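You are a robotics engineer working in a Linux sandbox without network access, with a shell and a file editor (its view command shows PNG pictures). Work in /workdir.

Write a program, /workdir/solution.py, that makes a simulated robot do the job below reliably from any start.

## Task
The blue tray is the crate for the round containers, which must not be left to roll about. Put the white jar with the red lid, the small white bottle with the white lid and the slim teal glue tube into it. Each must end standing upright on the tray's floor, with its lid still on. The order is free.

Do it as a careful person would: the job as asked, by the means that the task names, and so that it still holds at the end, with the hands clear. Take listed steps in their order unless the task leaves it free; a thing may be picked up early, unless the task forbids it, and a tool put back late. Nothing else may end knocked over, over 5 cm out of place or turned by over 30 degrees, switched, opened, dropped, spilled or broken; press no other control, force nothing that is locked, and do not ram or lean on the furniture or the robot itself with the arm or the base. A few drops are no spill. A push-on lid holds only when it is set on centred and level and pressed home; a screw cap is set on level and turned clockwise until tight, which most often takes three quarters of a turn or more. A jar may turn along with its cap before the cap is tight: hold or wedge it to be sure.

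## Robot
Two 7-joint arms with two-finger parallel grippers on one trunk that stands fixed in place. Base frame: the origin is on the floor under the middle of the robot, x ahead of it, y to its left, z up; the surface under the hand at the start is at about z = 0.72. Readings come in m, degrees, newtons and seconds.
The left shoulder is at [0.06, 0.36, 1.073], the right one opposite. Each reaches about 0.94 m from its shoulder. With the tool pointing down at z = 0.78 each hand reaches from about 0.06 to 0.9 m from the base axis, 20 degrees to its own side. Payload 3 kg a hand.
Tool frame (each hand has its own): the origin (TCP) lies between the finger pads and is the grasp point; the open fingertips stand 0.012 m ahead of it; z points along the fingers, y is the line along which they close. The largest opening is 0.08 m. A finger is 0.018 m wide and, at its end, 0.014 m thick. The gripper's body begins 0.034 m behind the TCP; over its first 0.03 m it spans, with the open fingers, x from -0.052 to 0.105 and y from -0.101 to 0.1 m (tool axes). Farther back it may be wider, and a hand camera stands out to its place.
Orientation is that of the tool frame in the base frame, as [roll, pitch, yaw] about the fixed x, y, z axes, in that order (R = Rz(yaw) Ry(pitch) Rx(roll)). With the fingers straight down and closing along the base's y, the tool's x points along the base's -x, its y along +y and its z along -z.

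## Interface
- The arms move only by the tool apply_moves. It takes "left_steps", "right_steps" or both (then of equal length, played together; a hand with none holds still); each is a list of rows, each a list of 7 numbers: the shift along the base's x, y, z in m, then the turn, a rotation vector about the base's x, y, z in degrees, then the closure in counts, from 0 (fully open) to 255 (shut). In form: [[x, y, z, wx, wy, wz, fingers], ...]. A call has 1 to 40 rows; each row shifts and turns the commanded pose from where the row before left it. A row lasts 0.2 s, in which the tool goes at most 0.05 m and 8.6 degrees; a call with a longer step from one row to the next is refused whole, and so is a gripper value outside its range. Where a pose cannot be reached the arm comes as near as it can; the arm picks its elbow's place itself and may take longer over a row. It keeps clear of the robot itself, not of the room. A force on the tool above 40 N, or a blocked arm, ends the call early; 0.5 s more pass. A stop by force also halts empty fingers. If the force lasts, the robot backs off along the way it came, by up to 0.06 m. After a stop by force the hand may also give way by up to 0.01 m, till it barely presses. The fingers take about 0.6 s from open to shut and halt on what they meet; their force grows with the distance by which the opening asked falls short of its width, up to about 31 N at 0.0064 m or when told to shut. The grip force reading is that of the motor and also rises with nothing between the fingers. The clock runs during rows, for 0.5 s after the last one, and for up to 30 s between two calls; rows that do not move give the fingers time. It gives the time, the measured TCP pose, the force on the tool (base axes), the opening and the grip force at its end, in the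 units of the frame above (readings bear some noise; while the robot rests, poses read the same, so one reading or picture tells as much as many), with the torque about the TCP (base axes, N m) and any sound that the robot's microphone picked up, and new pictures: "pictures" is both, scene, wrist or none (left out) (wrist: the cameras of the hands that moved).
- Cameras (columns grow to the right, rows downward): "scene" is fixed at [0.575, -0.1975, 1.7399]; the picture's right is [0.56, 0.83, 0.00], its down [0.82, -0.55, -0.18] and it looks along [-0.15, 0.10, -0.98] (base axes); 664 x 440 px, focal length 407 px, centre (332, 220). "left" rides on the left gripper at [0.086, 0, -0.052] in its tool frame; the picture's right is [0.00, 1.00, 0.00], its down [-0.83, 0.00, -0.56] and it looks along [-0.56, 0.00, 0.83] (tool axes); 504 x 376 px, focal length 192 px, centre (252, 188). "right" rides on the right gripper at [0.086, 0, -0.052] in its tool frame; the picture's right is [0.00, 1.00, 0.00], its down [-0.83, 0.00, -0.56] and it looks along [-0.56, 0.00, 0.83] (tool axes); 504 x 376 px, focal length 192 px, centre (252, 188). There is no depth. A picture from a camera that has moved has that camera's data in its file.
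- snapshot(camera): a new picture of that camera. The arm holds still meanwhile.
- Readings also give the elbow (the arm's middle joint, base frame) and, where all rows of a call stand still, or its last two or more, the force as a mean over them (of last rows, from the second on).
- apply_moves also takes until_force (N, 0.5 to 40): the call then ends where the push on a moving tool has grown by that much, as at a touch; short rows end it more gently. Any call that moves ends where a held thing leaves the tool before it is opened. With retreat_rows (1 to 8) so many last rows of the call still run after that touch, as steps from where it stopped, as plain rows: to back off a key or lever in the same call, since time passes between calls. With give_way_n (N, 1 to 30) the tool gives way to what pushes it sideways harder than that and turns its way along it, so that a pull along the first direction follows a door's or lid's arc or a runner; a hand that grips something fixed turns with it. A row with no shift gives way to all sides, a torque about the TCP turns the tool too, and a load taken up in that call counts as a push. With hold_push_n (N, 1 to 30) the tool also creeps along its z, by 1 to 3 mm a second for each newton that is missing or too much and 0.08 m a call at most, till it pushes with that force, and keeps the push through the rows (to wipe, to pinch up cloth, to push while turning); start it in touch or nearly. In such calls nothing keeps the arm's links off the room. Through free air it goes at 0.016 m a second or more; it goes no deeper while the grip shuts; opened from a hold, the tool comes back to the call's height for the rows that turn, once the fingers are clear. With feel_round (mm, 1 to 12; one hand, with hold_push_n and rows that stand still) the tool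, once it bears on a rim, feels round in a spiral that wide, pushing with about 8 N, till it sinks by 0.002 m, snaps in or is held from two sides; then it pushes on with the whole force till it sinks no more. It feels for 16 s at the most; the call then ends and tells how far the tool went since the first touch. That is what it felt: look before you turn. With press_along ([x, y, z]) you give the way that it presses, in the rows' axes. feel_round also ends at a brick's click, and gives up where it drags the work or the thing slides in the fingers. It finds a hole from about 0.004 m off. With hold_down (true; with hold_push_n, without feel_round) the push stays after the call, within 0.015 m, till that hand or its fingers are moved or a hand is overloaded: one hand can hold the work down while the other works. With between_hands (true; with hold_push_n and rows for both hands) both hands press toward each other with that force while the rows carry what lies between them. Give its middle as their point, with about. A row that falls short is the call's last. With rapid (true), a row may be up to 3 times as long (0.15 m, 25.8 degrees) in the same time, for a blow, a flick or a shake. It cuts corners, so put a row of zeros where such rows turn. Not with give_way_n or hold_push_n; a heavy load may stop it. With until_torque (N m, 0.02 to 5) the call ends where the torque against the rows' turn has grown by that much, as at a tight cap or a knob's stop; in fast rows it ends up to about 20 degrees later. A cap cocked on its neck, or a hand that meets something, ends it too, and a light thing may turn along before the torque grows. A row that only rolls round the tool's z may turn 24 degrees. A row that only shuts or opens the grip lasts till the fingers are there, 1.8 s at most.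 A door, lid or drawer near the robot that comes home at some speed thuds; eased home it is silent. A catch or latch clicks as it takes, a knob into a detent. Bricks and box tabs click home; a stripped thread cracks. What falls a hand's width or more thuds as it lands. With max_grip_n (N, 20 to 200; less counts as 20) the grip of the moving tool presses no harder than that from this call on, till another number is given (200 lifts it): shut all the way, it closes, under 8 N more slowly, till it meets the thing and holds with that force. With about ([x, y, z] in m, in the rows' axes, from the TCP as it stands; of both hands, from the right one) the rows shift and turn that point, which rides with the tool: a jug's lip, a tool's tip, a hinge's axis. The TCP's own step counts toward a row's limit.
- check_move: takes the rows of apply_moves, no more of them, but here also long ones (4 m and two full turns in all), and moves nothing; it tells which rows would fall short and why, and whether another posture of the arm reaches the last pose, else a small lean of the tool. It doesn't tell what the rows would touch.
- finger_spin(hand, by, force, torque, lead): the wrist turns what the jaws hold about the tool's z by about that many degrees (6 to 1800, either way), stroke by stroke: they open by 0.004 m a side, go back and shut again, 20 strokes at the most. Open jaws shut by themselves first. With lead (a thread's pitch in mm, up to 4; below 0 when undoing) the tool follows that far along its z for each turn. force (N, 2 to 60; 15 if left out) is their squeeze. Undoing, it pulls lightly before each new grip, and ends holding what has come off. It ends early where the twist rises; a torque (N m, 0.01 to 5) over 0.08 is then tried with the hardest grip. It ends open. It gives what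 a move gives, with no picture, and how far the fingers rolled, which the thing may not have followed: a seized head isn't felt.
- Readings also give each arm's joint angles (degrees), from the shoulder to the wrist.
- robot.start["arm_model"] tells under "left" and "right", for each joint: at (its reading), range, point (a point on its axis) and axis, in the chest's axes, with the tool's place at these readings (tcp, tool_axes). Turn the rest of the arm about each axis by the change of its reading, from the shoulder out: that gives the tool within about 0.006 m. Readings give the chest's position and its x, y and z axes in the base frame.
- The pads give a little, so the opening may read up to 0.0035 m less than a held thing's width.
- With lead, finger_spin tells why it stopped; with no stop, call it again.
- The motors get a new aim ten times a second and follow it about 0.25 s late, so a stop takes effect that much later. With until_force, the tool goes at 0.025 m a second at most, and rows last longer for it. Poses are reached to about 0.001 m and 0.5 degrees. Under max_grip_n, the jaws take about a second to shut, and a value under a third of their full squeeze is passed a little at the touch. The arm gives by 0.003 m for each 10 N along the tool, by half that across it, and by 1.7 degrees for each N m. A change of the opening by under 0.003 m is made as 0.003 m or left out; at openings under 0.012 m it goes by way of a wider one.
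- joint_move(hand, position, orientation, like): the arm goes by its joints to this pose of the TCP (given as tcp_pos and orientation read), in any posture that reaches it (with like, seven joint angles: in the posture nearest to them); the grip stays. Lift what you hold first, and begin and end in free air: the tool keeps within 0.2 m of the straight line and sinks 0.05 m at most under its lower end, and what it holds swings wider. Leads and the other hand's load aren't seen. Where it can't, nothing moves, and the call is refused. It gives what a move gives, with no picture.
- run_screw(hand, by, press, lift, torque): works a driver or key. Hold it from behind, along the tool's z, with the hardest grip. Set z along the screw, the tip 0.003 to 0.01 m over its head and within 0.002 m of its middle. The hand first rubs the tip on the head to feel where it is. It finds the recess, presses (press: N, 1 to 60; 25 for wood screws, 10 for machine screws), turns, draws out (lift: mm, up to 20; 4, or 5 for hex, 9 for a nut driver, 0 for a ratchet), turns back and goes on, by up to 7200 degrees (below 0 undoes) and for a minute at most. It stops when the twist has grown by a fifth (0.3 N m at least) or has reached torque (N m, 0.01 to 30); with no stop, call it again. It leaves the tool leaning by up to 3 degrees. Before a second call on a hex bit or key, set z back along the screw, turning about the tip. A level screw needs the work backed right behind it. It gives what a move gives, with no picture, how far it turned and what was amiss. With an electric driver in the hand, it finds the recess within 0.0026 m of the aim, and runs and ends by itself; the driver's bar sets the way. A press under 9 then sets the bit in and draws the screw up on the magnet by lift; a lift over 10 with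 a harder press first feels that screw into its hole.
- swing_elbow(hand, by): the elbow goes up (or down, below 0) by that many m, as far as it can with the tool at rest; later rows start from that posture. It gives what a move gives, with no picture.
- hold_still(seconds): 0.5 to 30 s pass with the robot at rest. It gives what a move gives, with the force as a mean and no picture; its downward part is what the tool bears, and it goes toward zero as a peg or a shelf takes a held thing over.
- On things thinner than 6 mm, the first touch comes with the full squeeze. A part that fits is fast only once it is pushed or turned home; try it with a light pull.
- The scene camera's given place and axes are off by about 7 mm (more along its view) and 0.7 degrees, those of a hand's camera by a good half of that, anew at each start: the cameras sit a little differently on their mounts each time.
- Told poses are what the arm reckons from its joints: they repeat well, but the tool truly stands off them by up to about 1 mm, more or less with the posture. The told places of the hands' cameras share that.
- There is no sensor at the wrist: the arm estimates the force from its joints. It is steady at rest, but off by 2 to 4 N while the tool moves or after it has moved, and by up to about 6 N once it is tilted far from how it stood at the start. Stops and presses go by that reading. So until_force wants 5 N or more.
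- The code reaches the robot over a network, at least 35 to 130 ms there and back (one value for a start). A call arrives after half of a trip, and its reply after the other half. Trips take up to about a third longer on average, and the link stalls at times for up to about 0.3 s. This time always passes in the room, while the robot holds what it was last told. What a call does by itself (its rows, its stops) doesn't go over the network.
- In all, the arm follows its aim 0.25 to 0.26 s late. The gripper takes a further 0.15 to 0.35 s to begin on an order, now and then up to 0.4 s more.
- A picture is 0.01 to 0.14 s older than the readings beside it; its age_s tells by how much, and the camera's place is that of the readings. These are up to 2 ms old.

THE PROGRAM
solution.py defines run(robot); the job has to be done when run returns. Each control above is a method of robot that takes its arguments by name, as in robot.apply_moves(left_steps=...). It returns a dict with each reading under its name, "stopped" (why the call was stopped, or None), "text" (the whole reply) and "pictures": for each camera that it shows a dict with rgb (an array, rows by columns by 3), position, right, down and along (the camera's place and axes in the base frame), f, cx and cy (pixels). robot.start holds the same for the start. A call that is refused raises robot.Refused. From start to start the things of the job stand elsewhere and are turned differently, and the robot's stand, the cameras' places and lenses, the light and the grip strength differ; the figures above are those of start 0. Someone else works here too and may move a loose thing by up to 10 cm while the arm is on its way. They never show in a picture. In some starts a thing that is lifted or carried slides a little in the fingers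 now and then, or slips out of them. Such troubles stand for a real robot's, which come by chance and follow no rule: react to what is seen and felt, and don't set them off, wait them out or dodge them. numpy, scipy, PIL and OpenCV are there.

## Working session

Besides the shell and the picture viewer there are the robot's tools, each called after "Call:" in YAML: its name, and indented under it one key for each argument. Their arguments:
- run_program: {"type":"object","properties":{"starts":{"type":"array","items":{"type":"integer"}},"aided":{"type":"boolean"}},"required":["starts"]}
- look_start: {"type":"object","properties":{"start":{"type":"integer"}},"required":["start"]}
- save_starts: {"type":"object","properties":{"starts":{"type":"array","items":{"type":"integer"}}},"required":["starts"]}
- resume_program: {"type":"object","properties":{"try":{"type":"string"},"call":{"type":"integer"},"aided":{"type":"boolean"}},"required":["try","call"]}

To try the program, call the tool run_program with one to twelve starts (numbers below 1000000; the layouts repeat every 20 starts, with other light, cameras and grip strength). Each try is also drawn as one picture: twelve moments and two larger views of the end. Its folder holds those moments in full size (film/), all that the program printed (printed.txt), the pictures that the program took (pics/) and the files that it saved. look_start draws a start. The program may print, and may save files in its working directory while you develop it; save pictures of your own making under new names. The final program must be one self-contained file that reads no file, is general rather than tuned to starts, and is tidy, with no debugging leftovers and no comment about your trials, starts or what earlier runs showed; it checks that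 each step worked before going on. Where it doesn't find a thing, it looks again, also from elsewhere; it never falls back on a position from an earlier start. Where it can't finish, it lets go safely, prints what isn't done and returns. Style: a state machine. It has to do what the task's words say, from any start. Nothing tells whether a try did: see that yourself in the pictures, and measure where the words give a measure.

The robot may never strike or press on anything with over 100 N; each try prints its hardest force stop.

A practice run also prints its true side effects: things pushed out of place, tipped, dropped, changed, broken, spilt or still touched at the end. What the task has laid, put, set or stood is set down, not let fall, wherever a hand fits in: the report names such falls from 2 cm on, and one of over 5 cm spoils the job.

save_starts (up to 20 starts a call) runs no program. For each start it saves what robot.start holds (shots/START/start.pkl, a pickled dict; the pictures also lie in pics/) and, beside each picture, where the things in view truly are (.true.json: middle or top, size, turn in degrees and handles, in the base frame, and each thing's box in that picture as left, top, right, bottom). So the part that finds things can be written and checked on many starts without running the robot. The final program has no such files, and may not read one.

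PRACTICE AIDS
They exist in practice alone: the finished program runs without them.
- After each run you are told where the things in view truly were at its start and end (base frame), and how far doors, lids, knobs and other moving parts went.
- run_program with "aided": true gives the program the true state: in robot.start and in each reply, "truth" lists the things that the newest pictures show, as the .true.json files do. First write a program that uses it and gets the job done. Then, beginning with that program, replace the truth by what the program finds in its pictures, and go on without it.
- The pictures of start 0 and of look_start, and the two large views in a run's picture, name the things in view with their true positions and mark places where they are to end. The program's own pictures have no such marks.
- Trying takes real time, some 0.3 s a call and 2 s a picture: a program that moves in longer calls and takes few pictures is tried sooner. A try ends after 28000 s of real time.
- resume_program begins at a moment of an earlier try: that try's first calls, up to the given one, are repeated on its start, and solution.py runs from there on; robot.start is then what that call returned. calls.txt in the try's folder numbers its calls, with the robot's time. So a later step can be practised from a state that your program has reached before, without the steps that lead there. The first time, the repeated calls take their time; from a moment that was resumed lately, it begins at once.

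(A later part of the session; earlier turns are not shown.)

Call:
run_program:
  starts: [133,134,135,136,137,138,139,140,141,142]

```text
start 133: the program ran to its end; ended at 179 s after 102 calls; force stops 0; side effects: none; picture: runs/037_start133/film.png
truly, at the start (base frame, m): bead pot middle [0.431, 0.187, 0.754], turned -90.0 degrees; sorting tray top [0.616, -0.116, 0.724], turned -177.0 degrees; pill bottle middle [0.431, 0.037, 0.745], turned -90.0 degrees; glue stick middle [0.321, 0.039, 0.768], turned 62.0 degrees; bead pot lid middle [0.431, 0.187, 0.785], turned -90.0 degrees; kitchen scale tare button middle [0.614, 0.08, 0.739], slid to -0.0 (shut 0.0, open 0.002); clip box middle [0.605, 0.278, 0.733], turned -10.0 degrees; kitchen scale middle [0.7, 0.135, 0.729], turned -90.0 degrees; pill bottle lid middle [0.431, 0.037, 0.767], turned -90.0 degrees; long toy block middle [0.63, 0.36, 0.735], turned -65.0 degrees; sorting tray middle [0.616, -0.116, 0.74], turned -177.0 degrees; checker board middle [0.775, 0.35, 0.725], turned -86.0 degrees; CLR button middle [0.922, 0.18, 0.771], slid to -0.0 (shut 0.0, open 0.002); CAL button middle [0.922, 0.23, 0.771], slid to -0.0 (shut 0.0, open 0.002); SCAN button middle [0.922, 0.28, 0.771], slid to -0.0 (shut 0.0, open 0.002)
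truly, at the end (base frame, m): bead pot middle [0.644, -0.078, 0.758], turned -86.0 degrees; sorting tray top [0.616, -0.116, 0.724], turned -177.0 degrees; pill bottle middle [0.611, -0.18, 0.749], turned 13.0 degrees; glue stick middle [0.564, -0.06, 0.772], turned 56.0 degrees; pill bottle lid middle [0.611, -0.18, 0.771], turned 13.0 degrees; bead pot lid middle [0.644, -0.078, 0.789], turned -86.0 degrees; sorting tray middle [0.616, -0.116, 0.74], turned -177.0 degrees
truly, parts that move: kitchen scale tare button slides from 0 (shut) to 2 (open) mm: -0 at the start, -0 to -0 on the way, -0 at the end; CLR button slides from 0 (shut) to 2 (open) mm: -0 at the start, -0 to -0 on the way, -0 at the end; CAL button slides from 0 (shut) to 2 (open) mm: -0 at the start, -0 to -0 on the way, -0 at the end; SCAN button slides from 0 (shut) to 2 (open) mm: -0 at the start, -0 to -0 on the way, -0 at the end; console power switch turns from -22 (shut) to 22 (open) degrees: -22 at the start, -22 to -22 on the way, -22 at the end
Done: all three containers stand in the tray.

start 134: the program ran to its end; ended at 259 s after 156 calls; force stops 0; side effects: none; picture: runs/037_start134/film.png
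truly, at the start (base frame, m): bead pot middle [0.381, 0.137, 0.754], turned -90.0 degrees; sorting tray top [0.722, -0.147, 0.724], turned 2.0 degrees; pill bottle middle [0.381, -0.013, 0.745], turned -90.0 degrees; glue stick middle [0.317, -0.218, 0.768], turned -15.0 degrees; kitchen scale middle [0.65, 0.085, 0.729], turned -90.0 degrees; kitchen scale tare button middle [0.564, 0.03, 0.739], slid to -0.0 (shut 0.0, open 0.002); clip box middle [0.555, 0.228, 0.733], turned -10.0 degrees; bead pot lid middle [0.381, 0.137, 0.785], turned -90.0 degrees; sorting tray middle [0.722, -0.147, 0.74], turned 2.0 degrees; long toy block middle [0.58, 0.31, 0.735], turned -65.0 degrees; checker board middle [0.725, 0.3, 0.725], turned -86.0 degrees; CLR button middle [0.872, 0.13, 0.771], slid to -0.0 (shut 0.0, open 0.002); console power switch middle [0.881, 0.055, 0.792], turned to -22.0 degrees (shut -22.0, open 22.0); CAL button middle [0.872, 0.18, 0.771], slid to -0.0 (shut 0.0, open 0.002); pill bottle lid middle [0.381, -0.013, 0.767], turned -90.0 degrees; SCAN button middle [0.872, 0.23, 0.771], slid to -0.0 (shut 0.0, open 0.002)
truly, at the end (base frame, m): bead pot middle [0.699, -0.182, 0.758], turned -49.0 degrees; sorting tray top [0.722, -0.147, 0.724], turned 2.0 degrees; pill bottle middle [0.752, -0.117, 0.749], turned -149.0 degrees; glue stick middle [0.677, -0.083, 0.772], turned -79.0 degrees; bead pot lid middle [0.699, -0.182, 0.789], turned -49.0 degrees
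truly, parts that move: kitchen scale tare button slides from 0 (shut) to 2 (open) mm: -0 at the start, -0 to -0 on the way, -0 at the end; CLR button slides from 0 (shut) to 2 (open) mm: -0 at the start, -0 to -0 on the way, -0 at the end; console power switch turns from -22 (shut) to 22 (open) degrees: -22 at the start, -22 to -22 on the way, -22 at the end; CAL button slides from 0 (shut) to 2 (open) mm: -0 at the start, -0 to -0 on the way, -0 at the end; SCAN button slides from 0 (shut) to 2 (open) mm: -0 at the start, -0 to -0 on the way, -0 at the end
lift was interrupted: the glue tube has left the fingers
Done: all three containers stand in the tray.

start 135: the program ran to its end; ended at 173 s after 102 calls; force stops 0; side effects: none; picture: runs/037_start135/film.png
truly, at the start (base frame, m): bead pot middle [0.381, 0.187, 0.754], turned -90.0 degrees; sorting tray top [0.658, -0.134, 0.724], turned 177.0 degrees; pill bottle middle [0.381, 0.037, 0.745], turned -90.0 degrees; glue stick middle [0.324, 0.019, 0.768], turned 25.0 degrees; bead pot lid middle [0.381, 0.187, 0.785], turned -90.0 degrees; kitchen scale tare button middle [0.564, 0.08, 0.739], slid to -0.0 (shut 0.0, open 0.002); pill bottle lid middle [0.381, 0.037, 0.767], turned -90.0 degrees; clip box middle [0.555, 0.278, 0.733], turned -10.0 degrees; kitchen scale middle [0.65, 0.135, 0.729], turned -90.0 degrees; long toy block middle [0.58, 0.36, 0.735], turned -65.0 degrees; sorting tray middle [0.658, -0.134, 0.74], turned 177.0 degrees; checker board middle [0.725, 0.35, 0.725], turned -86.0 degrees; camera console plug middle [0.893, -0.135, 0.786], turned -90.0 degrees; CLR button middle [0.872, 0.18, 0.771], slid to -0.0 (shut 0.0, open 0.002); console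 power switch middle [0.881, 0.105, 0.792], turned to -22.0 degrees (shut -22.0, open 22.0); CAL button middle [0.872, 0.23, 0.771], slid to -0.0 (shut 0.0, open 0.002)
truly, at the end (base frame, m): bead pot middle [0.688, -0.105, 0.758], turned -89.0 degrees; sorting tray top [0.658, -0.134, 0.724], turned 177.0 degrees; pill bottle middle [0.635, -0.199, 0.749], turned -28.0 degrees; glue stick middle [0.613, -0.072, 0.772], turned -14.0 degrees; pill bottle lid middle [0.635, -0.199, 0.771], turned -28.0 degrees; bead pot lid middle [0.688, -0.105, 0.789], turned -89.0 degrees; sorting tray middle [0.658, -0.134, 0.74], turned 177.0 degrees; long toy block middle [0.58, 0.36, 0.735], turned -65.0 degrees
truly, parts that move: kitchen scale tare button slides from 0 (shut) to 2 (open) mm: -0 at the start, -0 to -0 on the way, -0 at the end; CLR button slides from 0 (shut) to 2 (open) mm: -0 at the start, -0 to -0 on the way, -0 at the end; console power switch turns from -22 (shut) to 22 (open) degrees: -22 at the start, -22 to -22 on the way, -22 at the end; CAL button slides from 0 (shut) to 2 (open) mm: -0 at the start, -0 to -0 on the way, -0 at the end; SCAN button slides from 0 (shut) to 2 (open) mm: -0 at the start, -0 to -0 on the way, -0 at the end
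Done: all three containers stand in the tray.

start 136: the program ran to its end; ended at 173 s after 102 calls; force stops 0; side effects: none; picture: runs/037_start136/film.png
truly, at the start (base frame, m): bead pot middle [0.481, 0.187, 0.754], turned -90.0 degrees; sorting tray top [0.84, -0.134, 0.724], turned 175.0 degrees; pill bottle middle [0.481, 0.037, 0.745], turned -90.0 degrees; glue stick middle [0.425, -0.11, 0.768], turned -133.0 degrees; bead pot lid middle [0.481, 0.187, 0.785], turned -90.0 degrees; pill bottle lid middle [0.481, 0.037, 0.767], turned -90.0 degrees; clip box middle [0.655, 0.278, 0.733], turned -10.0 degrees; kitchen scale tare button middle [0.664, 0.08, 0.739], slid to -0.0 (shut 0.0, open 0.002); long toy block middle [0.68, 0.36, 0.735], turned -65.0 degrees; kitchen scale middle [0.75, 0.135, 0.729], turned -90.0 degrees; sorting tray middle [0.84, -0.134, 0.74], turned 175.0 degrees
truly, at the end (base frame, m): bead pot middle [0.824, -0.194, 0.758], turned -4.0 degrees; sorting tray top [0.84, -0.134, 0.724], turned 175.0 degrees; pill bottle middle [0.802, -0.121, 0.749], turned -171.0 degrees; glue stick middle [0.787, -0.063, 0.772], turned 171.0 degrees
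truly, parts that move: kitchen scale tare button slides from 0 (shut) to 2 (open) mm: -0 at the start, -0 to -0 on the way, -0 at the end; CLR button slides from 0 (shut) to 2 (open) mm: -0 at the start, -0 to -0 on the way, -0 at the end; console power switch turns from -22 (shut) to 22 (open) degrees: -22 at the start, -22 to -22 on the way, -22 at the end; CAL button slides from 0 (shut) to 2 (open) mm: -0 at the start, -0 to -0 on the way, -0 at the end; SCAN button slides from 0 (shut) to 2 (open) mm: -0 at the start, -0 to -0 on the way, -0 at the end
Done: all three containers stand in the tray.

start 137: the program ran to its end; ended at 178 s after 102 calls; force stops 0; side effects: none; picture: runs/037_start137/film.png
truly, at the start (base frame, m): bead pot middle [0.381, 0.137, 0.754], turned -90.0 degrees; sorting tray top [0.605, -0.189, 0.724], turned 176.0 degrees; pill bottle middle [0.381, -0.013, 0.745], turned -90.0 degrees; glue stick middle [0.451, -0.183, 0.768], turned 25.0 degrees; bead pot lid middle [0.381, 0.137, 0.785], turned -90.0 degrees; pill bottle lid middle [0.381, -0.013, 0.767], turned -90.0 degrees; kitchen scale tare button middle [0.564, 0.03, 0.739], slid to -0.0 (shut 0.0, open 0.002); clip box middle [0.555, 0.228, 0.733], turned -10.0 degrees; kitchen scale middle [0.65, 0.085, 0.729], turned -90.0 degrees; sorting tray middle [0.605, -0.189, 0.74], turned 176.0 degrees; long toy block middle [0.58, 0.31, 0.735], turned -65.0 degrees; checker board middle [0.725, 0.3, 0.725], turned -86.0 degrees
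truly, at the end (base frame, m): bead pot middle [0.592, -0.242, 0.758], turned 1.0 degrees; sorting tray top [0.605, -0.189, 0.724], turned 176.0 degrees; pill bottle middle [0.635, -0.163, 0.749], turned -148.0 degrees; glue stick middle [0.569, -0.135, 0.772], turned 24.0 degrees; bead pot lid middle [0.592, -0.242, 0.789], turned 1.0 degrees; pill bottle lid middle [0.635, -0.163, 0.771], turned -148.0 degrees; sorting tray middle [0.605, -0.189, 0.74], turned 176.0 degrees
truly, parts that move: kitchen scale tare button slides from 0 (shut) to 2 (open) mm: -0 at the start, -0 to -0 on the way, -0 at the end; console power switch turns from -22 (shut) to 22 (open) degrees: -22 at the start, -22 to -22 on the way, -22 at the end; CLR button slides from 0 (shut) to 2 (open) mm: -0 at the start, -0 to -0 on the way, -0 at the end; CAL button slides from 0 (shut) to 2 (open) mm: -0 at the start, -0 to -0 on the way, -0 at the end
Done: all three containers stand in the tray.

start 138: the program ran to its end; ended at 171 s after 104 calls; force stops 0; side effects: none; picture: runs/037_start138/film.png
truly, at the start (base frame, m): bead pot middle [0.381, 0.137, 0.754], turned -90.0 degrees; sorting tray top [0.647, -0.192, 0.724], turned -86.0 degrees; pill bottle middle [0.381, -0.013, 0.745], turned -90.0 degrees; glue stick middle [0.411, -0.145, 0.768], turned -177.0 degrees; kitchen scale middle [0.65, 0.085, 0.729], turned -90.0 degrees; kitchen scale tare button middle [0.564, 0.03, 0.739], slid to -0.0 (shut 0.0, open 0.002); clip box middle [0.555, 0.228, 0.733], turned -10.0 degrees; bead pot lid middle [0.381, 0.137, 0.785], turned -90.0 degrees; long toy block middle [0.58, 0.31, 0.735], turned -65.0 degrees; pill bottle lid middle [0.381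, -0.013, 0.767], turned -90.0 degrees; checker board middle [0.725, 0.3, 0.725], turned -86.0 degrees; CLR button middle [0.872, 0.13, 0.771], slid to -0.0 (shut 0.0, open 0.002); console power switch middle [0.881, 0.055, 0.792], turned to -22.0 degrees (shut -22.0, open 22.0); CAL button middle [0.872, 0.18, 0.771], slid to -0.0 (shut 0.0, open 0.002); sorting tray middle [0.647, -0.192, 0.74], turned -86.0 degrees; SCAN button middle [0.872, 0.23, 0.771], slid to -0.0 (shut 0.0, open 0.002)
truly, at the end (base frame, m): bead pot middle [0.704, -0.187, 0.758], turned -82.0 degrees; sorting tray top [0.647, -0.192, 0.724], turned -85.0 degrees; pill bottle middle [0.577, -0.195, 0.749], turned -52.0 degrees; glue stick middle [0.634, -0.223, 0.772], turned -174.0 degrees; pill bottle lid middle [0.577, -0.195, 0.771], turned -52.0 degrees; bead pot lid middle [0.704, -0.187, 0.789], turned -82.0 degrees; sorting tray middle [0.647, -0.192, 0.74], turned -85.0 degrees
truly, parts that move: kitchen scale tare button slides from 0 (shut) to 2 (open) mm: -0 at the start, -0 to -0 on the way, -0 at the end; CLR button slides from 0 (shut) to 2 (open) mm: -0 at the start, -0 to -0 on the way, -0 at the end; console power switch turns from -22 (shut) to 22 (open) degrees: -22 at the start, -22 to -22 on the way, -22 at the end; CAL button slides from 0 (shut) to 2 (open) mm: -0 at the start, -0 to -0 on the way, -0 at the end; SCAN button slides from 0 (shut) to 2 (open) mm: -0 at the start, -0 to -0 on the way, -0 at the end
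Done: all three containers stand in the tray.

start 139: the program ran to its end; ended at 175 s after 102 calls; force stops 0; side effects: none; picture: runs/037_start139/film.png
truly, at the start (base frame, m): bead pot middle [0.481, 0.187, 0.754], turned -90.0 degrees; sorting tray top [0.723, -0.145, 0.724], turned 2.0 degrees; pill bottle middle [0.481, 0.037, 0.745], turned -90.0 degrees; glue stick middle [0.511, -0.151, 0.768], turned -102.0 degrees; bead pot lid middle [0.481, 0.187, 0.785], turned -90.0 degrees; kitchen scale tare button middle [0.664, 0.08, 0.739], slid to -0.0 (shut 0.0, open 0.002); clip box middle [0.655, 0.278, 0.733], turned -10.0 degrees; sorting tray middle [0.723, -0.145, 0.74], turned 2.0 degrees; pill bottle lid middle [0.481, 0.037, 0.767], turned -90.0 degrees; kitchen scale middle [0.75, 0.135, 0.729], turned -90.0 degrees; long toy block middle [0.68, 0.36, 0.735], turned -65.0 degrees; checker board middle [0.825, 0.35, 0.725], turned -86.0 degrees; CLR button middle [0.972, 0.18, 0.771], slid to -0.0 (shut 0.0, open 0.002); console power switch middle [0.981, 0.105, 0.792], turned to -22.0 degrees (shut -22.0, open 22.0); CAL button middle [0.972, 0.23, 0.771], slid to -0.0 (shut 0.0, open 0.002); SCAN button middle [0.972, 0.28, 0.771], slid to -0.0 (shut 0.0, open 0.002)
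truly, at the end (base frame, m): bead pot middle [0.7, -0.187, 0.758], turned -51.0 degrees; sorting tray top [0.723, -0.145, 0.724], turned 2.0 degrees; pill bottle middle [0.756, -0.124, 0.749], turned -154.0 degrees; glue stick middle [0.68, -0.082, 0.772], turned -156.0 degrees; bead pot lid middle [0.7, -0.187, 0.789], turned -51.0 degrees
truly, parts that move: kitchen scale tare button slides from 0 (shut) to 2 (open) mm: -0 at the start, -0 to -0 on the way, -0 at the end; CLR button slides from 0 (shut) to 2 (open) mm: -0 at the start, -0 to -0 on the way, -0 at the end; console power switch turns from -22 (shut) to 22 (open) degrees: -22 at the start, -22 to -22 on the way, -22 at the end; CAL button slides from 0 (shut) to 2 (open) mm: -0 at the start, -0 to -0 on the way, -0 at the end; SCAN button slides from 0 (shut) to 2 (open) mm: -0 at the start, -0 to -0 on the way, -0 at the end
Done: all three containers stand in the tray.

start 140: the program ran to its end; ended at 220 s after 132 calls; force stops 0; side effects: none; picture: runs/037_start140/film.png
truly, at the start (base frame, m): bead pot middle [0.431, 0.087, 0.754], turned -90.0 degrees; sorting tray top [0.621, -0.219, 0.724], turned -68.0 degrees; pill bottle middle [0.431, -0.063, 0.745], turned -90.0 degrees; glue stick middle [0.302, -0.222, 0.768], turned 74.0 degrees; bead pot lid middle [0.431, 0.087, 0.785], turned -90.0 degrees; clip box middle [0.605, 0.178, 0.733], turned -10.0 degrees; kitchen scale tare button middle [0.614, -0.02, 0.739], slid to -0.0 (shut 0.0, open 0.002); kitchen scale middle [0.7, 0.035, 0.729], turned -90.0 degrees; long toy block middle [0.63, 0.26, 0.735], turned -65.0 degrees; sorting tray middle [0.621, -0.219, 0.74], turned -68.0 degrees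; pill bottle lid middle [0.431, -0.063, 0.767], turned -90.0 degrees; checker board middle [0.775, 0.25, 0.725], turned -86.0 degrees; CAL button middle [0.922, 0.13, 0.771], slid to -0.0 (shut 0.0, open 0.002); CLR button middle [0.922, 0.08, 0.771], slid to -0.0 (shut 0.0, open 0.002); SCAN button middle [0.922, 0.18, 0.771], slid to -0.0 (shut 0.0, open 0.002)
truly, at the end (base frame, m): bead pot middle [0.67, -0.2, 0.758], turned -91.0 degrees; sorting tray top [0.621, -0.219, 0.724], turned -68.0 degrees; pill bottle middle [0.556, -0.25, 0.749], turned -50.0 degrees; glue stick middle [0.591, -0.196, 0.772], turned 97.0 degrees; pill bottle lid middle [0.556, -0.25, 0.771], turned -50.0 degrees; bead pot lid middle [0.67, -0.2, 0.789], turned -91.0 degrees; sorting tray middle [0.621, -0.219, 0.74], turned -68.0 degrees
truly, parts that move: kitchen scale tare button slides from 0 (shut) to 2 (open) mm: -0 at the start, -0 to -0 on the way, -0 at the end; CAL button slides from 0 (shut) to 2 (open) mm: -0 at the start, -0 to -0 on the way, -0 at the end; CLR button slides from 0 (shut) to 2 (open) mm: -0 at the start, -0 to -0 on the way, -0 at the end; SCAN button slides from 0 (shut) to 2 (open) mm: -0 at the start, -0 to -0 on the way, -0 at the end
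Done: all three containers stand in the tray.

start 141: the program ran to its end; ended at 179 s after 102 calls; force stops 0; side effects: none; picture: runs/037_start141/film.png
truly, at the start (base frame, m): bead pot middle [0.381, 0.087, 0.754], turned -90.0 degrees; sorting tray top [0.625, -0.203, 0.724], turned -99.0 degrees; pill bottle middle [0.381, -0.063, 0.745], turned -90.0 degrees; glue stick middle [0.447, -0.004, 0.768], turned -18.0 degrees; clip box middle [0.555, 0.178, 0.733], turned -10.0 degrees; long toy block middle [0.58, 0.26, 0.735], turned -65.0 degrees; bead pot lid middle [0.381, 0.087, 0.785], turned -90.0 degrees; kitchen scale middle [0.65, 0.035, 0.729], turned -90.0 degrees; kitchen scale tare button middle [0.564, -0.02, 0.739], slid to -0.0 (shut 0.0, open 0.002); checker board middle [0.725, 0.25, 0.725], turned -86.0 degrees; SCAN button middle [0.872, 0.18, 0.771], slid to -0.0 (shut 0.0, open 0.002); CAL button middle [0.872, 0.13, 0.771], slid to -0.0 (shut 0.0, open 0.002); CLR button middle [0.872, 0.08, 0.771], slid to -0.0 (shut 0.0, open 0.002); pill bottle lid middle [0.381, -0.063, 0.767], turned -90.0 degrees; sorting tray middle [0.625, -0.203, 0.74], turned -99.0 degrees; console power switch middle [0.881, 0.005, 0.792], turned to -22.0 degrees (shut -22.0, open 22.0)
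truly, at the end (base frame, m): bead pot middle [0.679, -0.211, 0.758], turned -45.0 degrees; sorting tray top [0.625, -0.203, 0.724], turned -99.0 degrees; pill bottle middle [0.555, -0.19, 0.749], turned -135.0 degrees; glue stick middle [0.605, -0.233, 0.772], turned -29.0 degrees; pill bottle lid middle [0.555, -0.19, 0.771], turned -135.0 degrees; bead pot lid middle [0.679, -0.211, 0.789], turned -45.0 degrees; sorting tray middle [0.625, -0.203, 0.74], turned -99.0 degrees; kitchen scale tare button middle [0.564, -0.02, 0.739], slid to -0.0 (shut 0.0, open 0.002)
truly, parts that move: kitchen scale tare button slides from 0 (shut) to 2 (open) mm: -0 at the start, -0 to -0 on the way, -0 at the end; SCAN button slides from 0 (shut) to 2 (open) mm: -0 at the start, -0 to -0 on the way, -0 at the end; CAL button slides from 0 (shut) to 2 (open) mm: -0 at the start, -0 to -0 on the way, -0 at the end; CLR button slides from 0 (shut) to 2 (open) mm: -0 at the start, -0 to -0 on the way, -0 at the end; console power switch turns from -22 (shut) to 22 (open) degrees: -22 at the start, -22 to -22 on the way, -22 at the end
Done: all three containers stand in the tray.

start 142: the program ran to its end; ended at 177 s after 102 calls; force stops 0; side effects: none; picture: runs/037_start142/film.png
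truly, at the start (base frame, m): bead pot middle [0.481, 0.187, 0.754], turned -90.0 degrees; sorting tray top [0.67, -0.123, 0.724], turned -164.0 degrees; pill bottle middle [0.481, 0.037, 0.745], turned -90.0 degrees; glue stick middle [0.538, 0.068, 0.768], turned -43.0 degrees; bead pot lid middle [0.481, 0.187, 0.785], turned -90.0 degrees; clip box middle [0.655, 0.278, 0.733], turned -10.0 degrees; sorting tray middle [0.67, -0.123, 0.74], turned -164.0 degrees; kitchen scale tare button middle [0.664, 0.08, 0.739], slid to -0.0 (shut 0.0, open 0.002); kitchen scale middle [0.75, 0.135, 0.729], turned -90.0 degrees; long toy block middle [0.68, 0.36, 0.735], turned -65.0 degrees; pill bottle lid middle [0.481, 0.037, 0.767], turned -90.0 degrees; checker board middle [0.825, 0.35, 0.725], turned -86.0 degrees; CAL button middle [0.972, 0.23, 0.771], slid to -0.0 (shut 0.0, open 0.002); CLR button middle [0.972, 0.18, 0.771], slid to -0.0 (shut 0.0, open 0.002); SCAN button middle [0.972, 0.28, 0.771], slid to -0.0 (shut 0.0, open 0.002); console power switch middle [0.981, 0.105, 0.792], turned to -22.0 degrees (shut -22.0, open 22.0)
truly, at the end (base frame, m): bead pot middle [0.692, -0.078, 0.758], turned -45.0 degrees; sorting tray top [0.67, -0.123, 0.724], turned -164.0 degrees; pill bottle middle [0.656, -0.185, 0.749], turned 8.0 degrees; glue stick middle [0.606, -0.071, 0.772], turned -72.0 degrees; pill bottle lid middle [0.656, -0.185, 0.771], turned 8.0 degrees; bead pot lid middle [0.692, -0.078, 0.789], turned -45.0 degrees
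truly, parts that move: kitchen scale tare button slides from 0 (shut) to 2 (open) mm: -0 at the start, -0 to -0 on the way, -0 at the end; CAL button slides from 0 (shut) to 2 (open) mm: -0 at the start, -0 to -0 on the way, -0 at the end; CLR button slides from 0 (shut) to 2 (open) mm: -0 at the start, -0 to -0 on the way, -0 at the end; SCAN button slides from 0 (shut) to 2 (open) mm: -0 at the start, -0 to -0 on the way, -0 at the end; console power switch turns from -22 (shut) to 22 (open) degrees: -22 at the start, -22 to -22 on the way, -22 at the end
Done: all three containers stand in the tray.
```

```bash
cd /workdir && cmp dev/main.py solution.py && echo same && wc -l solution.py && ls runs | tail -15 && ls runs/037_start134
```

```text
same
1047 solution.py
035_start34
035_start44
035_start49
035_start57
036_start20
037_start133
037_start134
037_start135
037_start136
037_start137
037_start138
037_start139
037_start140
037_start141
037_start142
calls.txt
film
film.png
pics
printed.txt
solution.py
```

```bash
cd /workdir && sed -n 1,540p solution.py
```

```text
"""Stands the jar, the glue tube and the small bottle upright in the blue tray.

The right arm does the work. Its hand camera finds the things by fitting their outlines to the
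colours in the pictures, and a state machine (Job) moves one container at a time.
"""
import itertools
from collections import Counter
from contextlib import suppress
from dataclasses import dataclass
from enum import Enum, auto

import cv2
import numpy as np
from scipy.ndimage import percentile_filter
from scipy.optimize import differential_evolution, minimize
from scipy.spatial.transform import Rotation

UP = np.array([0.0, 0.0, 1.0])
CIRCLE = np.array([[np.cos(a), np.sin(a)] for a in np.arange(24) * np.pi / 12])
CORNERS = np.array([[1, 1], [-1, 1], [-1, -1], [1, -1]])

BENCH_Z = 0.72
FLOOR_Z, RIM_Z = BENCH_Z + 0.004, BENCH_Z + 0.040
TRAY_FLOOR, TRAY_RIM = np.array([0.089, 0.114]), np.array([0.100, 0.125])    # half sizes

SHOULDER = np.array([0.06, -0.36])
NEAREST, REACH = 0.31, 0.795                        # from the shoulder in plan, with the fingers down
EASY_JOINTS = [5, -25, 5, 150, 0, 55, 10]           # a posture with the elbow straight up
WRIST_RANGE, WRIST_LIMIT = np.radians([100, 135])   # easy and utmost, either way from the bearing
RIGHTING_YAW = np.radians(-70)                      # a yaw at which the hand can tilt far both ways
CLOSE_TILT = np.radians(22)                         # a tilt at which it gets nearer than NEAREST
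FULL_OPENING = 0.08
PAD_MARK = np.array([0.0035, 0.0, 0.013])           # midway between the pads' tips, in tool axes
TRAVEL_Z = BENCH_Z + 0.17
LEFT_REST, RIGHT_REST = (0.33, 0.50, 1.08), (0.40, -0.30, 1.05)
LOOKOUTS = ((0.38, -0.16, 1.03), (0.38, 0.02, 1.03), (0.46, 0.16, 0.98), (0.54, 0.04, 0.98),
            (0.52, -0.14, 0.98), (0.44, -0.28, 0.98), (0.30, -0.20, 1.00), (0.28, -0.04, 1.00),
            (0.32, 0.14, 1.00))

WHITE, RED, TEAL, BLUE, BENCH, SEEN = range(6)      # the layers of a View
FOUND = 0.55                                        # the least match that counts as a sighting
HEADSTAND_DOUBT = 0.025                             # by how much upside down must match better
LEAST_ROOM = 0.003                                  # the least clearance that a move may have
MOST_TRIES, MOST_SURVEYS, MOST_TROUBLES = 20, 60, 25


# ---------------------------------------------------------------- the things

@dataclass(frozen=True)
class Kind:
    """A container: its body and its lid as (height, radius) rings above its foot."""
    name: str
    body: tuple
    lid: tuple
    lid_colour: int
    lid_weight: float    # the lid's share in recognising it

    @property
    def radius(self):
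        return max(radius for _, radius in self.body + self.lid)

    @property
    def height(self):
        return self.lid[-1][0]

    @property
    def grip(self):
        """The height of the deepest grip that keeps the palm off the lid."""
        return self.height - 0.027

    @property
    def side_grip(self):
        """How far from its foot it is taken when it lies."""
        return 0.58 * self.height

    @property
    def narrow_opening(self):
        return 2 * self.radius + 0.014

    @property
    def lean(self):
        """How far the hand leans in taking it from the side, so that it can be stood on its foot."""
        return np.radians(30 if self.height < 0.06 else 20)


KINDS = (
    Kind('jar', ((0, .027), (.004, .030), (.046, .030), (.055, .026)),
         ((.055, .0263), (.0695, .0263), (.071, .025)), RED, 0.5),
    Kind('glue tube', ((0, .0115), (.060, .0118)),
         ((.060, .0123), (.094, .0123), (.097, .010)), TEAL, 0.8),
    Kind('bottle', ((0, .016), (.003, .0185), (.030, .0185), (.037, .0155)),
         ((.037, .016), (.053, .0155)), WHITE, 0.0),
)


def direction(angle):
    return np.array([np.cos(angle), np.sin(angle), 0.0])


def turned(points, angle):
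    """The plan of points in the axes of a frame that is turned by angle."""
    x, y = points[..., 0], points[..., 1]
    return np.stack([x * np.cos(angle) + y * np.sin(angle),
                     y * np.cos(angle) - x * np.sin(angle)], axis=-1)


def at_height(points, z):
    plan = np.asarray(points, float)[..., :2]
    return np.concatenate([plan, np.full_like(plan[..., :1], z)], axis=-1)


def plan_distance(a, b):
    return np.linalg.norm(a[..., :2] - b[..., :2], axis=-1)


@dataclass
class Container:
    kind: Kind
    foot: np.ndarray
    axis: np.ndarray

    @property
    def upright(self):
        return self.axis[2] > 0.95

    @property
    def lying(self):
        return abs(self.axis[2]) < 0.5

    @property
    def middle(self):
        return self.at(self.kind.height / 2)

    @property
    def bottom(self):
        return self.shell()[:, 2].min()

    @property
    def grip_point(self):
        if self.lying:
            return self.at(self.kind.side_grip) + 0.005 * UP
        return self.at(self.kind.grip if self.upright else 0.012)

    def at(self, height):
        return self.foot + height * self.axis

    def moved(self, shift, turn=np.eye(3)):
        return Container(self.kind, turn @ self.foot + shift, turn @ self.axis)

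    def shell(self, part=None, grow=0.0):
        """Points on the surface of a part (by default of the whole), grown all round."""
        rings = np.array(part or self.kind.body + self.kind.lid, float)
        rings[:, 0] += grow * np.sign(rings[:, 0] - rings[:, 0].mean())
        rings[:, 1] += grow
        x, y, z = self.axis * np.copysign(1, self.axis[2])
        across = np.array([[1 - x * x / (1 + z), -x * y / (1 + z), -x],
                           [-x * y / (1 + z), 1 - y * y / (1 + z), -y]])
        points = rings[:, :1, None] * self.axis + rings[:, 1:, None] * (CIRCLE @ across)
        return self.foot + points.reshape(-1, 3)

    def balls(self):
        """Centres and radius of a row of balls that stands in for it as an obstacle."""
        kind = self.kind
        heights = np.linspace(kind.radius / 2, kind.height - kind.radius / 2, 5)
        return self.foot[..., None, :] + heights[:, None] * self.axis, kind.radius


@dataclass
class Tray:
    centre: np.ndarray
    yaw: float

    def room(self, points):
        """How far the points lie inside the edge of its floor."""
        return np.min(TRAY_FLOOR - np.abs(turned(points[..., :2] - self.centre, self.yaw)), axis=-1)

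    def holds(self, thing):
        return thing.upright and self.room(thing.foot) > 0

    def place(self, local, z):
        return at_height(turned(local, -self.yaw) + self.centre, z)

    def shell(self, grow=0.0):
        rounded = CIRCLE[::2] * (0.012 + grow)
        return np.vstack([self.place((CORNERS[:, None] * (half - 0.012) + rounded).reshape(-1, 2), z)
                          for half, z in ((TRAY_RIM, RIM_Z), (TRAY_FLOOR + 0.002, BENCH_Z))])

    def balls(self):
        """Centres and radius of a ring of balls that stands in for its rim."""
        corners = CORNERS * (TRAY_RIM - 0.002)
        sides = np.linspace(corners, np.roll(corners, 1, axis=0), 12, endpoint=False)
        return self.place(sides.reshape(-1, 2), RIM_Z - 0.004), 0.005


@dataclass
class Bench:
    """The near right corner of the bench, whose two edges bound the work."""
    corner: np.ndarray
    yaw: float

    def room(self, points):
        """How far the points lie inside those edges."""
        return np.min(turned(points[..., :2] - self.corner, self.yaw), axis=-1)

    def place(self, local):
        return at_height(turned(local, -self.yaw) + self.corner, BENCH_Z)


# ---------------------------------------------------------------- seeing

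def tool_pose(reply, hand='right'):
    turn = Rotation.from_euler('xyz', reply[hand + '_orientation'], degrees=True)
    return np.array(reply[hand + '_tcp_pos']), turn.as_matrix()


def chroma(rgb):
    """The log ratios of red and of blue to green, which shading leaves alone."""
    level = np.log(cv2.GaussianBlur(rgb.astype(np.float32), (0, 0), 1.0) + 4)
    return level[..., [0, 2]] - level[..., [1]]


def bounce_tint(r, b):
    """How much yellower the bench makes its own shade, as a smooth field of blue chroma."""
    shade = np.where((np.abs(r) < 0.08) & (np.abs(b) < 0.08), b, 0)
    coarse = np.minimum(cv2.resize(shade, None, fx=1 / 8, fy=1 / 8, interpolation=cv2.INTER_AREA), 0)
    return cv2.resize(cv2.GaussianBlur(percentile_filter(coarse, 20, 17), (0, 0), 2), b.shape[::-1])


class View:
    """A picture of the right hand's camera as layers of evidence for colours, from -1 to 1."""

    def __init__(self, reply, bench_tint=0.0, mount_error=np.zeros(3)):
        picture = reply['pictures']['right']
        self.reply, self.rgb = reply, picture['rgb']
        self.tcp, self.tool = tool_pose(reply)
        self.gap = reply['right_finger_gap']
        self.origin = np.array(picture['position']) + self.tool @ mount_error
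        self.axes = np.column_stack([picture['right'], picture['down'], picture['along']])
        self.f, self.centre = picture['f'], np.array([picture['cx'], picture['cy']]) - 0.5

        r, b = np.moveaxis(chroma(self.rgb) - bench_tint, 2, 0)
        b = b - bounce_tint(r, b)
        white = np.minimum.reduce([(b - .024) / .025, (.3 - b) / .1, (.2 - np.abs(r + .03)) / .1])
        red = np.minimum((r - .4) / .2, (b + .35) / .1)
        teal = np.minimum((-r - .24) / .12, (.3 - b) / .08)
        blue = np.minimum((b - .3) / .1, (-r - .15) / .1)
        bare = np.minimum((.025 - np.abs(b)) / .01, (.06 - np.abs(r)) / .02)
        bench = np.maximum(bare, np.minimum(blue, 0))    # the tray says nothing of what is under it
        self.layers = np.float32(np.clip(np.dstack([white, red, teal, blue, bench, np.ones_like(r)]), -1, 1))

        self.layers[int(self.centre[1] + 0.77 * self.f):] = 0    # the palm
        for side in (-1, 1):
            finger = [(x, side * (self.gap / 2 + y), z) for x in (-.011, .011)
                      for y, z in ((0, .013), (.016, .013), (0, -.012), (.012, -.036), (.042, -.036))]
            self.hide(self.tcp + finger @ self.tool.T)

    def project(self, points):
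        local = (points - self.origin) @ self.axes
        return np.float32(local[..., :2] / np.maximum(local[..., 2:], 0.01) * self.f + self.centre)

    def on_ray(self, point, z):
        """The point at height z that lines up with point in the picture."""
        return self.origin + (point - self.origin) * (z - self.origin[2]) / (point[2] - self.origin[2])

    def outline(self, points):
        return cv2.convexHull(self.project(points))[:, 0]

    def hide(self, points):
        """Discards the evidence within the outline of something that is accounted for."""
        mask = np.zeros(self.layers.shape[:2], np.uint8)
        cv2.fillConvexPoly(mask, np.int32(np.round(self.outline(points))), 1)
        self.layers[mask > 0] = 0
        self.row_sums = np.cumsum(np.pad(self.layers, ((0, 0), (1, 0), (0, 0))), axis=1)

    def sums(self, points):
        """The sum of each layer within the outline of points."""
        ring = self.outline(points)
        ring = np.roll(ring, -ring[:, 1].argmin(), axis=0)
        last = ring[:, 1].argmax()
        top, bottom = np.clip(ring[[0, last], 1], 0, len(self.layers) - 1)
        rows = top + (bottom - top) * (np.arange(48) + 0.5) / 48
        sides = ring[:last + 1], np.vstack([ring[:1], ring[:last - 1:-1]])
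        columns = np.sort([np.interp(rows, side[:, 1], side[:, 0]) for side in sides], axis=0)
        left, right = cv2.remap(self.row_sums, np.float32(columns + 0.5), np.float32([rows, rows]),
                                cv2.INTER_LINEAR, borderMode=cv2.BORDER_REPLICATE)
        return (right - left).mean(axis=0) * (bottom - top)

    def share_seen(self, points):
        return self.sums(points)[SEEN] / max(cv2.contourArea(self.outline(points)), 1)

    def patches(self, layer, radius, z, allowed):
        """The allowed places at height z that best show a patch of that colour and size."""
        cell = 0.005
        grid = at_height(np.dstack(np.meshgrid(np.arange(0.1, 1.0, cell), np.arange(-0.6, 0.6, cell))), z)
        plan = cv2.remap(self.layers[..., layer] + self.layers[..., SEEN], self.project(grid), None,
                         cv2.INTER_LINEAR)
        inner, outer = (cv2.GaussianBlur(plan, (0, 0), k * radius / cell) for k in (0.6, 1.6))
        patch = inner - outer
        peak = (patch == cv2.dilate(patch, np.ones((5, 5)))) & (patch > 0.1) & allowed(grid)
        return grid[peak][np.argsort(-patch[peak])[:10]]


def find_mount_error(views):
    """How far the camera sits off its told place, in tool axes, from where it sees the open pads."""
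    view, zoom, reach = views[0], 4, 35
    bright = np.float32(np.max([each.rgb.max(axis=2) for each in views], axis=0))
    bright = cv2.GaussianBlur(bright, (0, 0), 0.7)
    rays = []
    for side in (-1, 1):
        pad = view.tcp + view.tool @ (0, side * (view.gap / 2 + 0.005), 0)
        u, v = np.int32(view.project(pad)) - reach
        window = cv2.resize(bright[v:v + 2 * reach, u:u + 2 * reach], None, fx=zoom, fy=zoom)
        black, behind = np.percentile(window, [5, 75])
        dark = cv2.morphologyEx(np.uint8(window < 0.65 * black + 0.35 * behind), cv2.MORPH_OPEN,
                                np.ones((4 * zoom + 1,) * 2))
        blobs = cv2.connectedComponentsWithStats(dark)[2][1:]
        if not len(blobs):
            return None
        left, top, width, _, _ = blobs[blobs[:, 4].argmax()] / zoom
        tip = np.array([u + left + (width if side < 0 else 0), v + top]) - 0.5
        rays.append(view.tool.T @ view.axes @ np.append((tip - view.centre) / view.f, 1))
    span = rays[1] - rays[0]
    to_mark = np.mean(rays, axis=0) * view.gap / span[1]
    error = PAD_MARK - to_mark - view.tool.T @ (view.origin - view.tcp)
    return error if np.linalg.norm(error) < 0.022 and abs(span[0]) < 0.015 else None


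def climb(score, start, step):
    """The local maximum of score near start, as (value, place)."""
    simplex = np.vstack([start, start + step * np.eye(len(start))])
    result = minimize(lambda place: -score(place), start, method='Nelder-Mead',
                      options={'initial_simplex': simplex, 'xatol': 2e-4, 'fatol': np.inf})
    return -result.fun, result.x


def best_of(fits):
    return max(fits, key=lambda fit: fit[0], default=(-1, None))


def contrast(inside, around, layer):
    """How much more of a colour lies inside an outline than round it, from -1 to 1."""
    least = 5 + 0.1 * abs(inside[SEEN] + around[SEEN])
    within, without = (np.clip(sums[layer] / max(sums[SEEN], least), -1, 1) for sums in (inside, around))
    return (within - without) / 2


def container_match(view, thing):
    """How well the view shows that container there, from -1 to 1."""
    kind = thing.kind
    whole = view.sums(thing.shell())
    around = view.sums(thing.shell(grow=0.006)) - whole
    match = contrast(whole, around, WHITE)
    if kind.lid_weight:
        lid_in_front = (view.origin - thing.at(kind.lid[0][0])) @ thing.axis > 0
        lid = view.sums(thing.shell(kind.lid)) if lid_in_front else whole - view.sums(thing.shell(kind.body))
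        around_lid = view.sums(thing.shell(kind.lid, grow=0.006)) - lid
        match = kind.lid_weight * contrast(lid, around_lid, kind.lid_colour) \
            + (1 - kind.lid_weight) * contrast(whole - lid, around, WHITE)
    return match * min(1, view.share_seen(thing.shell()) / 0.6)


def find_container(views, kind, bench, tray, region, any_way_up):
    """The pose in a region (middle, radius) where all the views best show that kind: (match, container).

    A place is that of the container's middle, with a third number for its heading if it lies.
    """
    def resting(place, sign):
        lies = len(place) == 3
        axis = sign * (direction(place[2] / kind.height) if lies else UP)
        z = (FLOOR_Z if tray.room(place) > 0 else BENCH_Z) + (kind.radius if lies else kind.height / 2)
        return Container(kind, at_height(place, z) - axis * kind.height / 2, axis)

    def score(place, sign=1):
        return np.mean([container_match(view, resting(place, sign)) for view in views])

    def within(places, margin=0.04):
        return (bench.room(places) > -0.03 - margin) & (plan_distance(places, region[0]) < region[1] + margin)

    def fits(places, signs):
        for place in sorted(places, key=lambda place: score(place, signs[0]), reverse=True)[:3]:
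            for sign in signs:
                match, fitted = climb(lambda place: score(place, sign), place, 0.005)
                if within(fitted, 0):
                    yield match, resting(fitted, sign)

    mark = (kind.lid[0][0] * bool(kind.lid_weight) + kind.height) / 2    # height of its colour patch
    patches = views[-1].patches(kind.lid_colour, kind.radius, BENCH_Z + mark, within)
    headings = np.arange(8) * np.pi / 4
    lying = [at_height(views[-1].on_ray(patch, BENCH_Z + kind.radius)
                       - direction(heading) * (mark - kind.height / 2 + off), heading * kind.height)
             for patch in patches for heading in headings for off in (-0.015, 0, 0.015)]
    lying += [at_height(region[0], heading * kind.height) for heading in headings]
    found = [*fits([*patches[:, :2], region[0][:2]], [1]), *fits(lying, [1, -1])]
    if any_way_up:
        bases = views[-1].patches(WHITE, kind.radius, BENCH_Z + 0.7 * kind.height, within)
        found += [(match - HEADSTAND_DOUBT, thing) for match, thing in fits(bases[:, :2], [-1])]
    return best_of(found)


def stands_there(view, thing):
    """Whether a view from close by still shows the container in its place."""
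    match, shift = climb(lambda shift: container_match(view, thing.moved(at_height(shift, 0))), np.zeros(2), 0.004)
    return match > 0.6 * FOUND and np.linalg.norm(shift) < 0.008


def find_slide(view, thing):
    """How far the held container has slid down from where it was gripped: (match, distance)."""
    return best_of((container_match(view, thing.moved(-slide * UP)), slide)
                   for slide in np.arange(-0.004, 0.045, 0.001))


def tray_match(view, tray):
    inside = view.sums(tray.shell())
    return contrast(inside, view.sums(tray.shell(grow=0.015)) - inside, BLUE)


def tray_at(place):
    """The tray at a place whose third number is a tenth of its yaw."""
    return Tray(place[:2], place[2] / 0.1)


def find_tray(views, bench):
    """The place where all the views best show the tray: (match, tray)."""
    def score(place):
        tray = tray_at(place)
        return np.mean([tray_match(view, tray) * min(1, view.share_seen(tray.shell()) / 0.3) for view in views])

    patches = views[-1].patches(BLUE, 0.08, RIM_Z, lambda places: bench.room(places) > -0.08)
    fits = [climb(score, at_height(patch, yaw * 0.1), 0.02)
            for patch in patches[:2] for yaw in np.arange(4) * np.pi / 4]
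    return best_of((match, tray_at(place)) for match, place in fits if bench.room(place) > 0)


def tray_is_there(view, tray):
    """Whether the view shows the tray there, and not clearly better at a place nearby."""
    best, _ = climb(lambda place: tray_match(view, tray_at(place)), at_height(tray.centre, tray.yaw * 0.1), 0.01)
    return tray_match(view, tray) > max(FOUND, best - 0.2)


def find_bench_tint(views):
    """The chroma of the bench, from views of the surface under the hand."""
    grid = np.dstack(np.meshgrid(np.linspace(0.38, 0.52, 30), np.linspace(-0.18, 0.18, 60)))
    samples = [cv2.remap(chroma(view.rgb), view.project(at_height(grid, BENCH_Z)), None, cv2.INTER_LINEAR)
               for view in views]
    return np.median(samples, axis=(0, 1, 2))


def find_bench(views):
    """The corner that takes in most of the bench's colour and least else, over all the views."""
    def score(place):
        near, right, skew = place
        plan = [(near, right), (0.65, right + skew * (0.65 - near) / 0.3),
                (0.65, 0.2), (near - skew * (0.2 - right) / 0.3, 0.2)]
        return sum(view.sums(at_height(plan, BENCH_Z))[BENCH] for view in views)

    corners = itertools.product(np.arange(0.1, 0.45, 0.03), np.arange(-0.55, -0.1, 0.03), [0.0])
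    _, place = climb(score, np.array(max(corners, key=score)), 0.01)
    return Bench(place[:2], np.arctan(place[2] / 0.3))


# ---------------------------------------------------------------- planning

@dataclass
class Pose:
    """A pose of the tool. At yaw 0 its camera is nearest the robot; tilt raises the camera."""
    tcp: np.ndarray
    yaw: float = 0.0
    tilt: float = 0.0

    @staticmethod
    def of(tcp, tool):
        yaw = np.arctan2(-tool[0, 1], tool[1, 1])
        return Pose(tcp, bearing(tcp) + twist_at(tcp, yaw), np.arctan2(tool[2, 0], -tool[2, 2]))

    @property
    def tool(self):
        return Rotation.from_euler('yz', [self.tilt, self.yaw]).as_matrix() * (-1, 1, -1)

    def at_height(self, z):
        return Pose(at_height(self.tcp, z), self.yaw, self.tilt)

    def shifted(self, shift):
        return Pose(self.tcp + shift, self.yaw, self.tilt)


def bearing(points):
    """The direction from the shoulder to the points, which is the wrist's easiest yaw."""
    return np.arctan2(points[..., 1] - SHOULDER[1], points[..., 0] - SHOULDER[0])


def twist_at(point, yaw):
    """How far that yaw has the wrist turned from its easiest at that point."""
    return (yaw - bearing(point) + np.pi) % (2 * np.pi) - np.pi


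def hand_room(pose, opening, obstacle):
    """The hand's clearance from an obstacle. The pose may hold arrays of places and yaws."""
    centres, radius = obstacle.balls()
    offset = centres - pose.tcp[..., None, :]
    ahead, y = np.moveaxis(turned(offset, np.asarray(pose.yaw)[..., None]), -1, 0)
    x = offset[..., 2] * np.sin(pose.tilt) - ahead * np.cos(pose.tilt)
    z = -offset[..., 2] * np.cos(pose.tilt) - ahead * np.sin(pose.tilt)
    boxes = ((-.010, .010, opening / 2 + .016, -.005, .012),    # x range, half width and z range of
             (-.012, .012, opening / 2 + .028, -.020, -.005),   # fingertips, fingers, links and palm
             (-.014, .014, opening / 2 + .044, -.034, -.020),
             (-.052, .105, .101, -.350, -.034))
    distances = [np.sqrt((x - np.clip(x, x0, x1)) ** 2 + (y - np.clip(y, -half, half)) ** 2
                         + (z - np.clip(z, z0, z1)) ** 2).min(axis=-1) for x0, x1, half, z0, z1 in boxes]
    return np.min(distances, axis=0) - radius


def risk(rooms):
    """A cost that grows steeply as any of the clearances shrinks."""
    return sum(np.exp(np.minimum(-room / 0.008, 30)) for room in rooms)


def plan_grasp(thing, obstacles, tilt=0.0):
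    """The grasp of a standing container with most room for the hand: (cost, room, pose)."""
    twists = np.linspace(-1, 1, 21) * (WRIST_RANGE / 2 if tilt else WRIST_RANGE)
    poses = Pose(thing.grip_point, bearing(thing.foot) + twists, tilt)
    rooms = [hand_room(poses, FULL_OPENING, obstacle) for obstacle in obstacles]
    costs = risk(rooms) + 0.03 * poses.yaw ** 2
    best = costs.argmin()
    return costs[best], np.min(rooms, axis=0)[best], Pose(poses.tcp, poses.yaw[best], tilt)


def fallen_moves(thing, obstacles):
    """Ways to deal with a fallen container, best first, as (grasp, opening, poses over its new spot).

    The first of the poses lets it go. If that leaves it lying, a second is to take it up again.
    """
    kind, easiest = thing.kind, bearing(thing.middle)
    heading = np.arctan2(thing.axis[1], thing.axis[0])
    low = kind.radius * UP
    again = Pose(low, RIGHTING_YAW, -kind.lean)
    if thing.lying:
        ways = [(heading + np.pi, -kind.lean, [Pose(kind.side_grip * UP, yaw, np.pi / 2 - kind.lean)])
                for yaw in (RIGHTING_YAW, RIGHTING_YAW - 0.45)]
        ways += [(heading + np.pi, 0.0, [Pose(low, RIGHTING_YAW), again]),
                 (heading, 0.0, [Pose(low, RIGHTING_YAW + np.pi), again])]
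```

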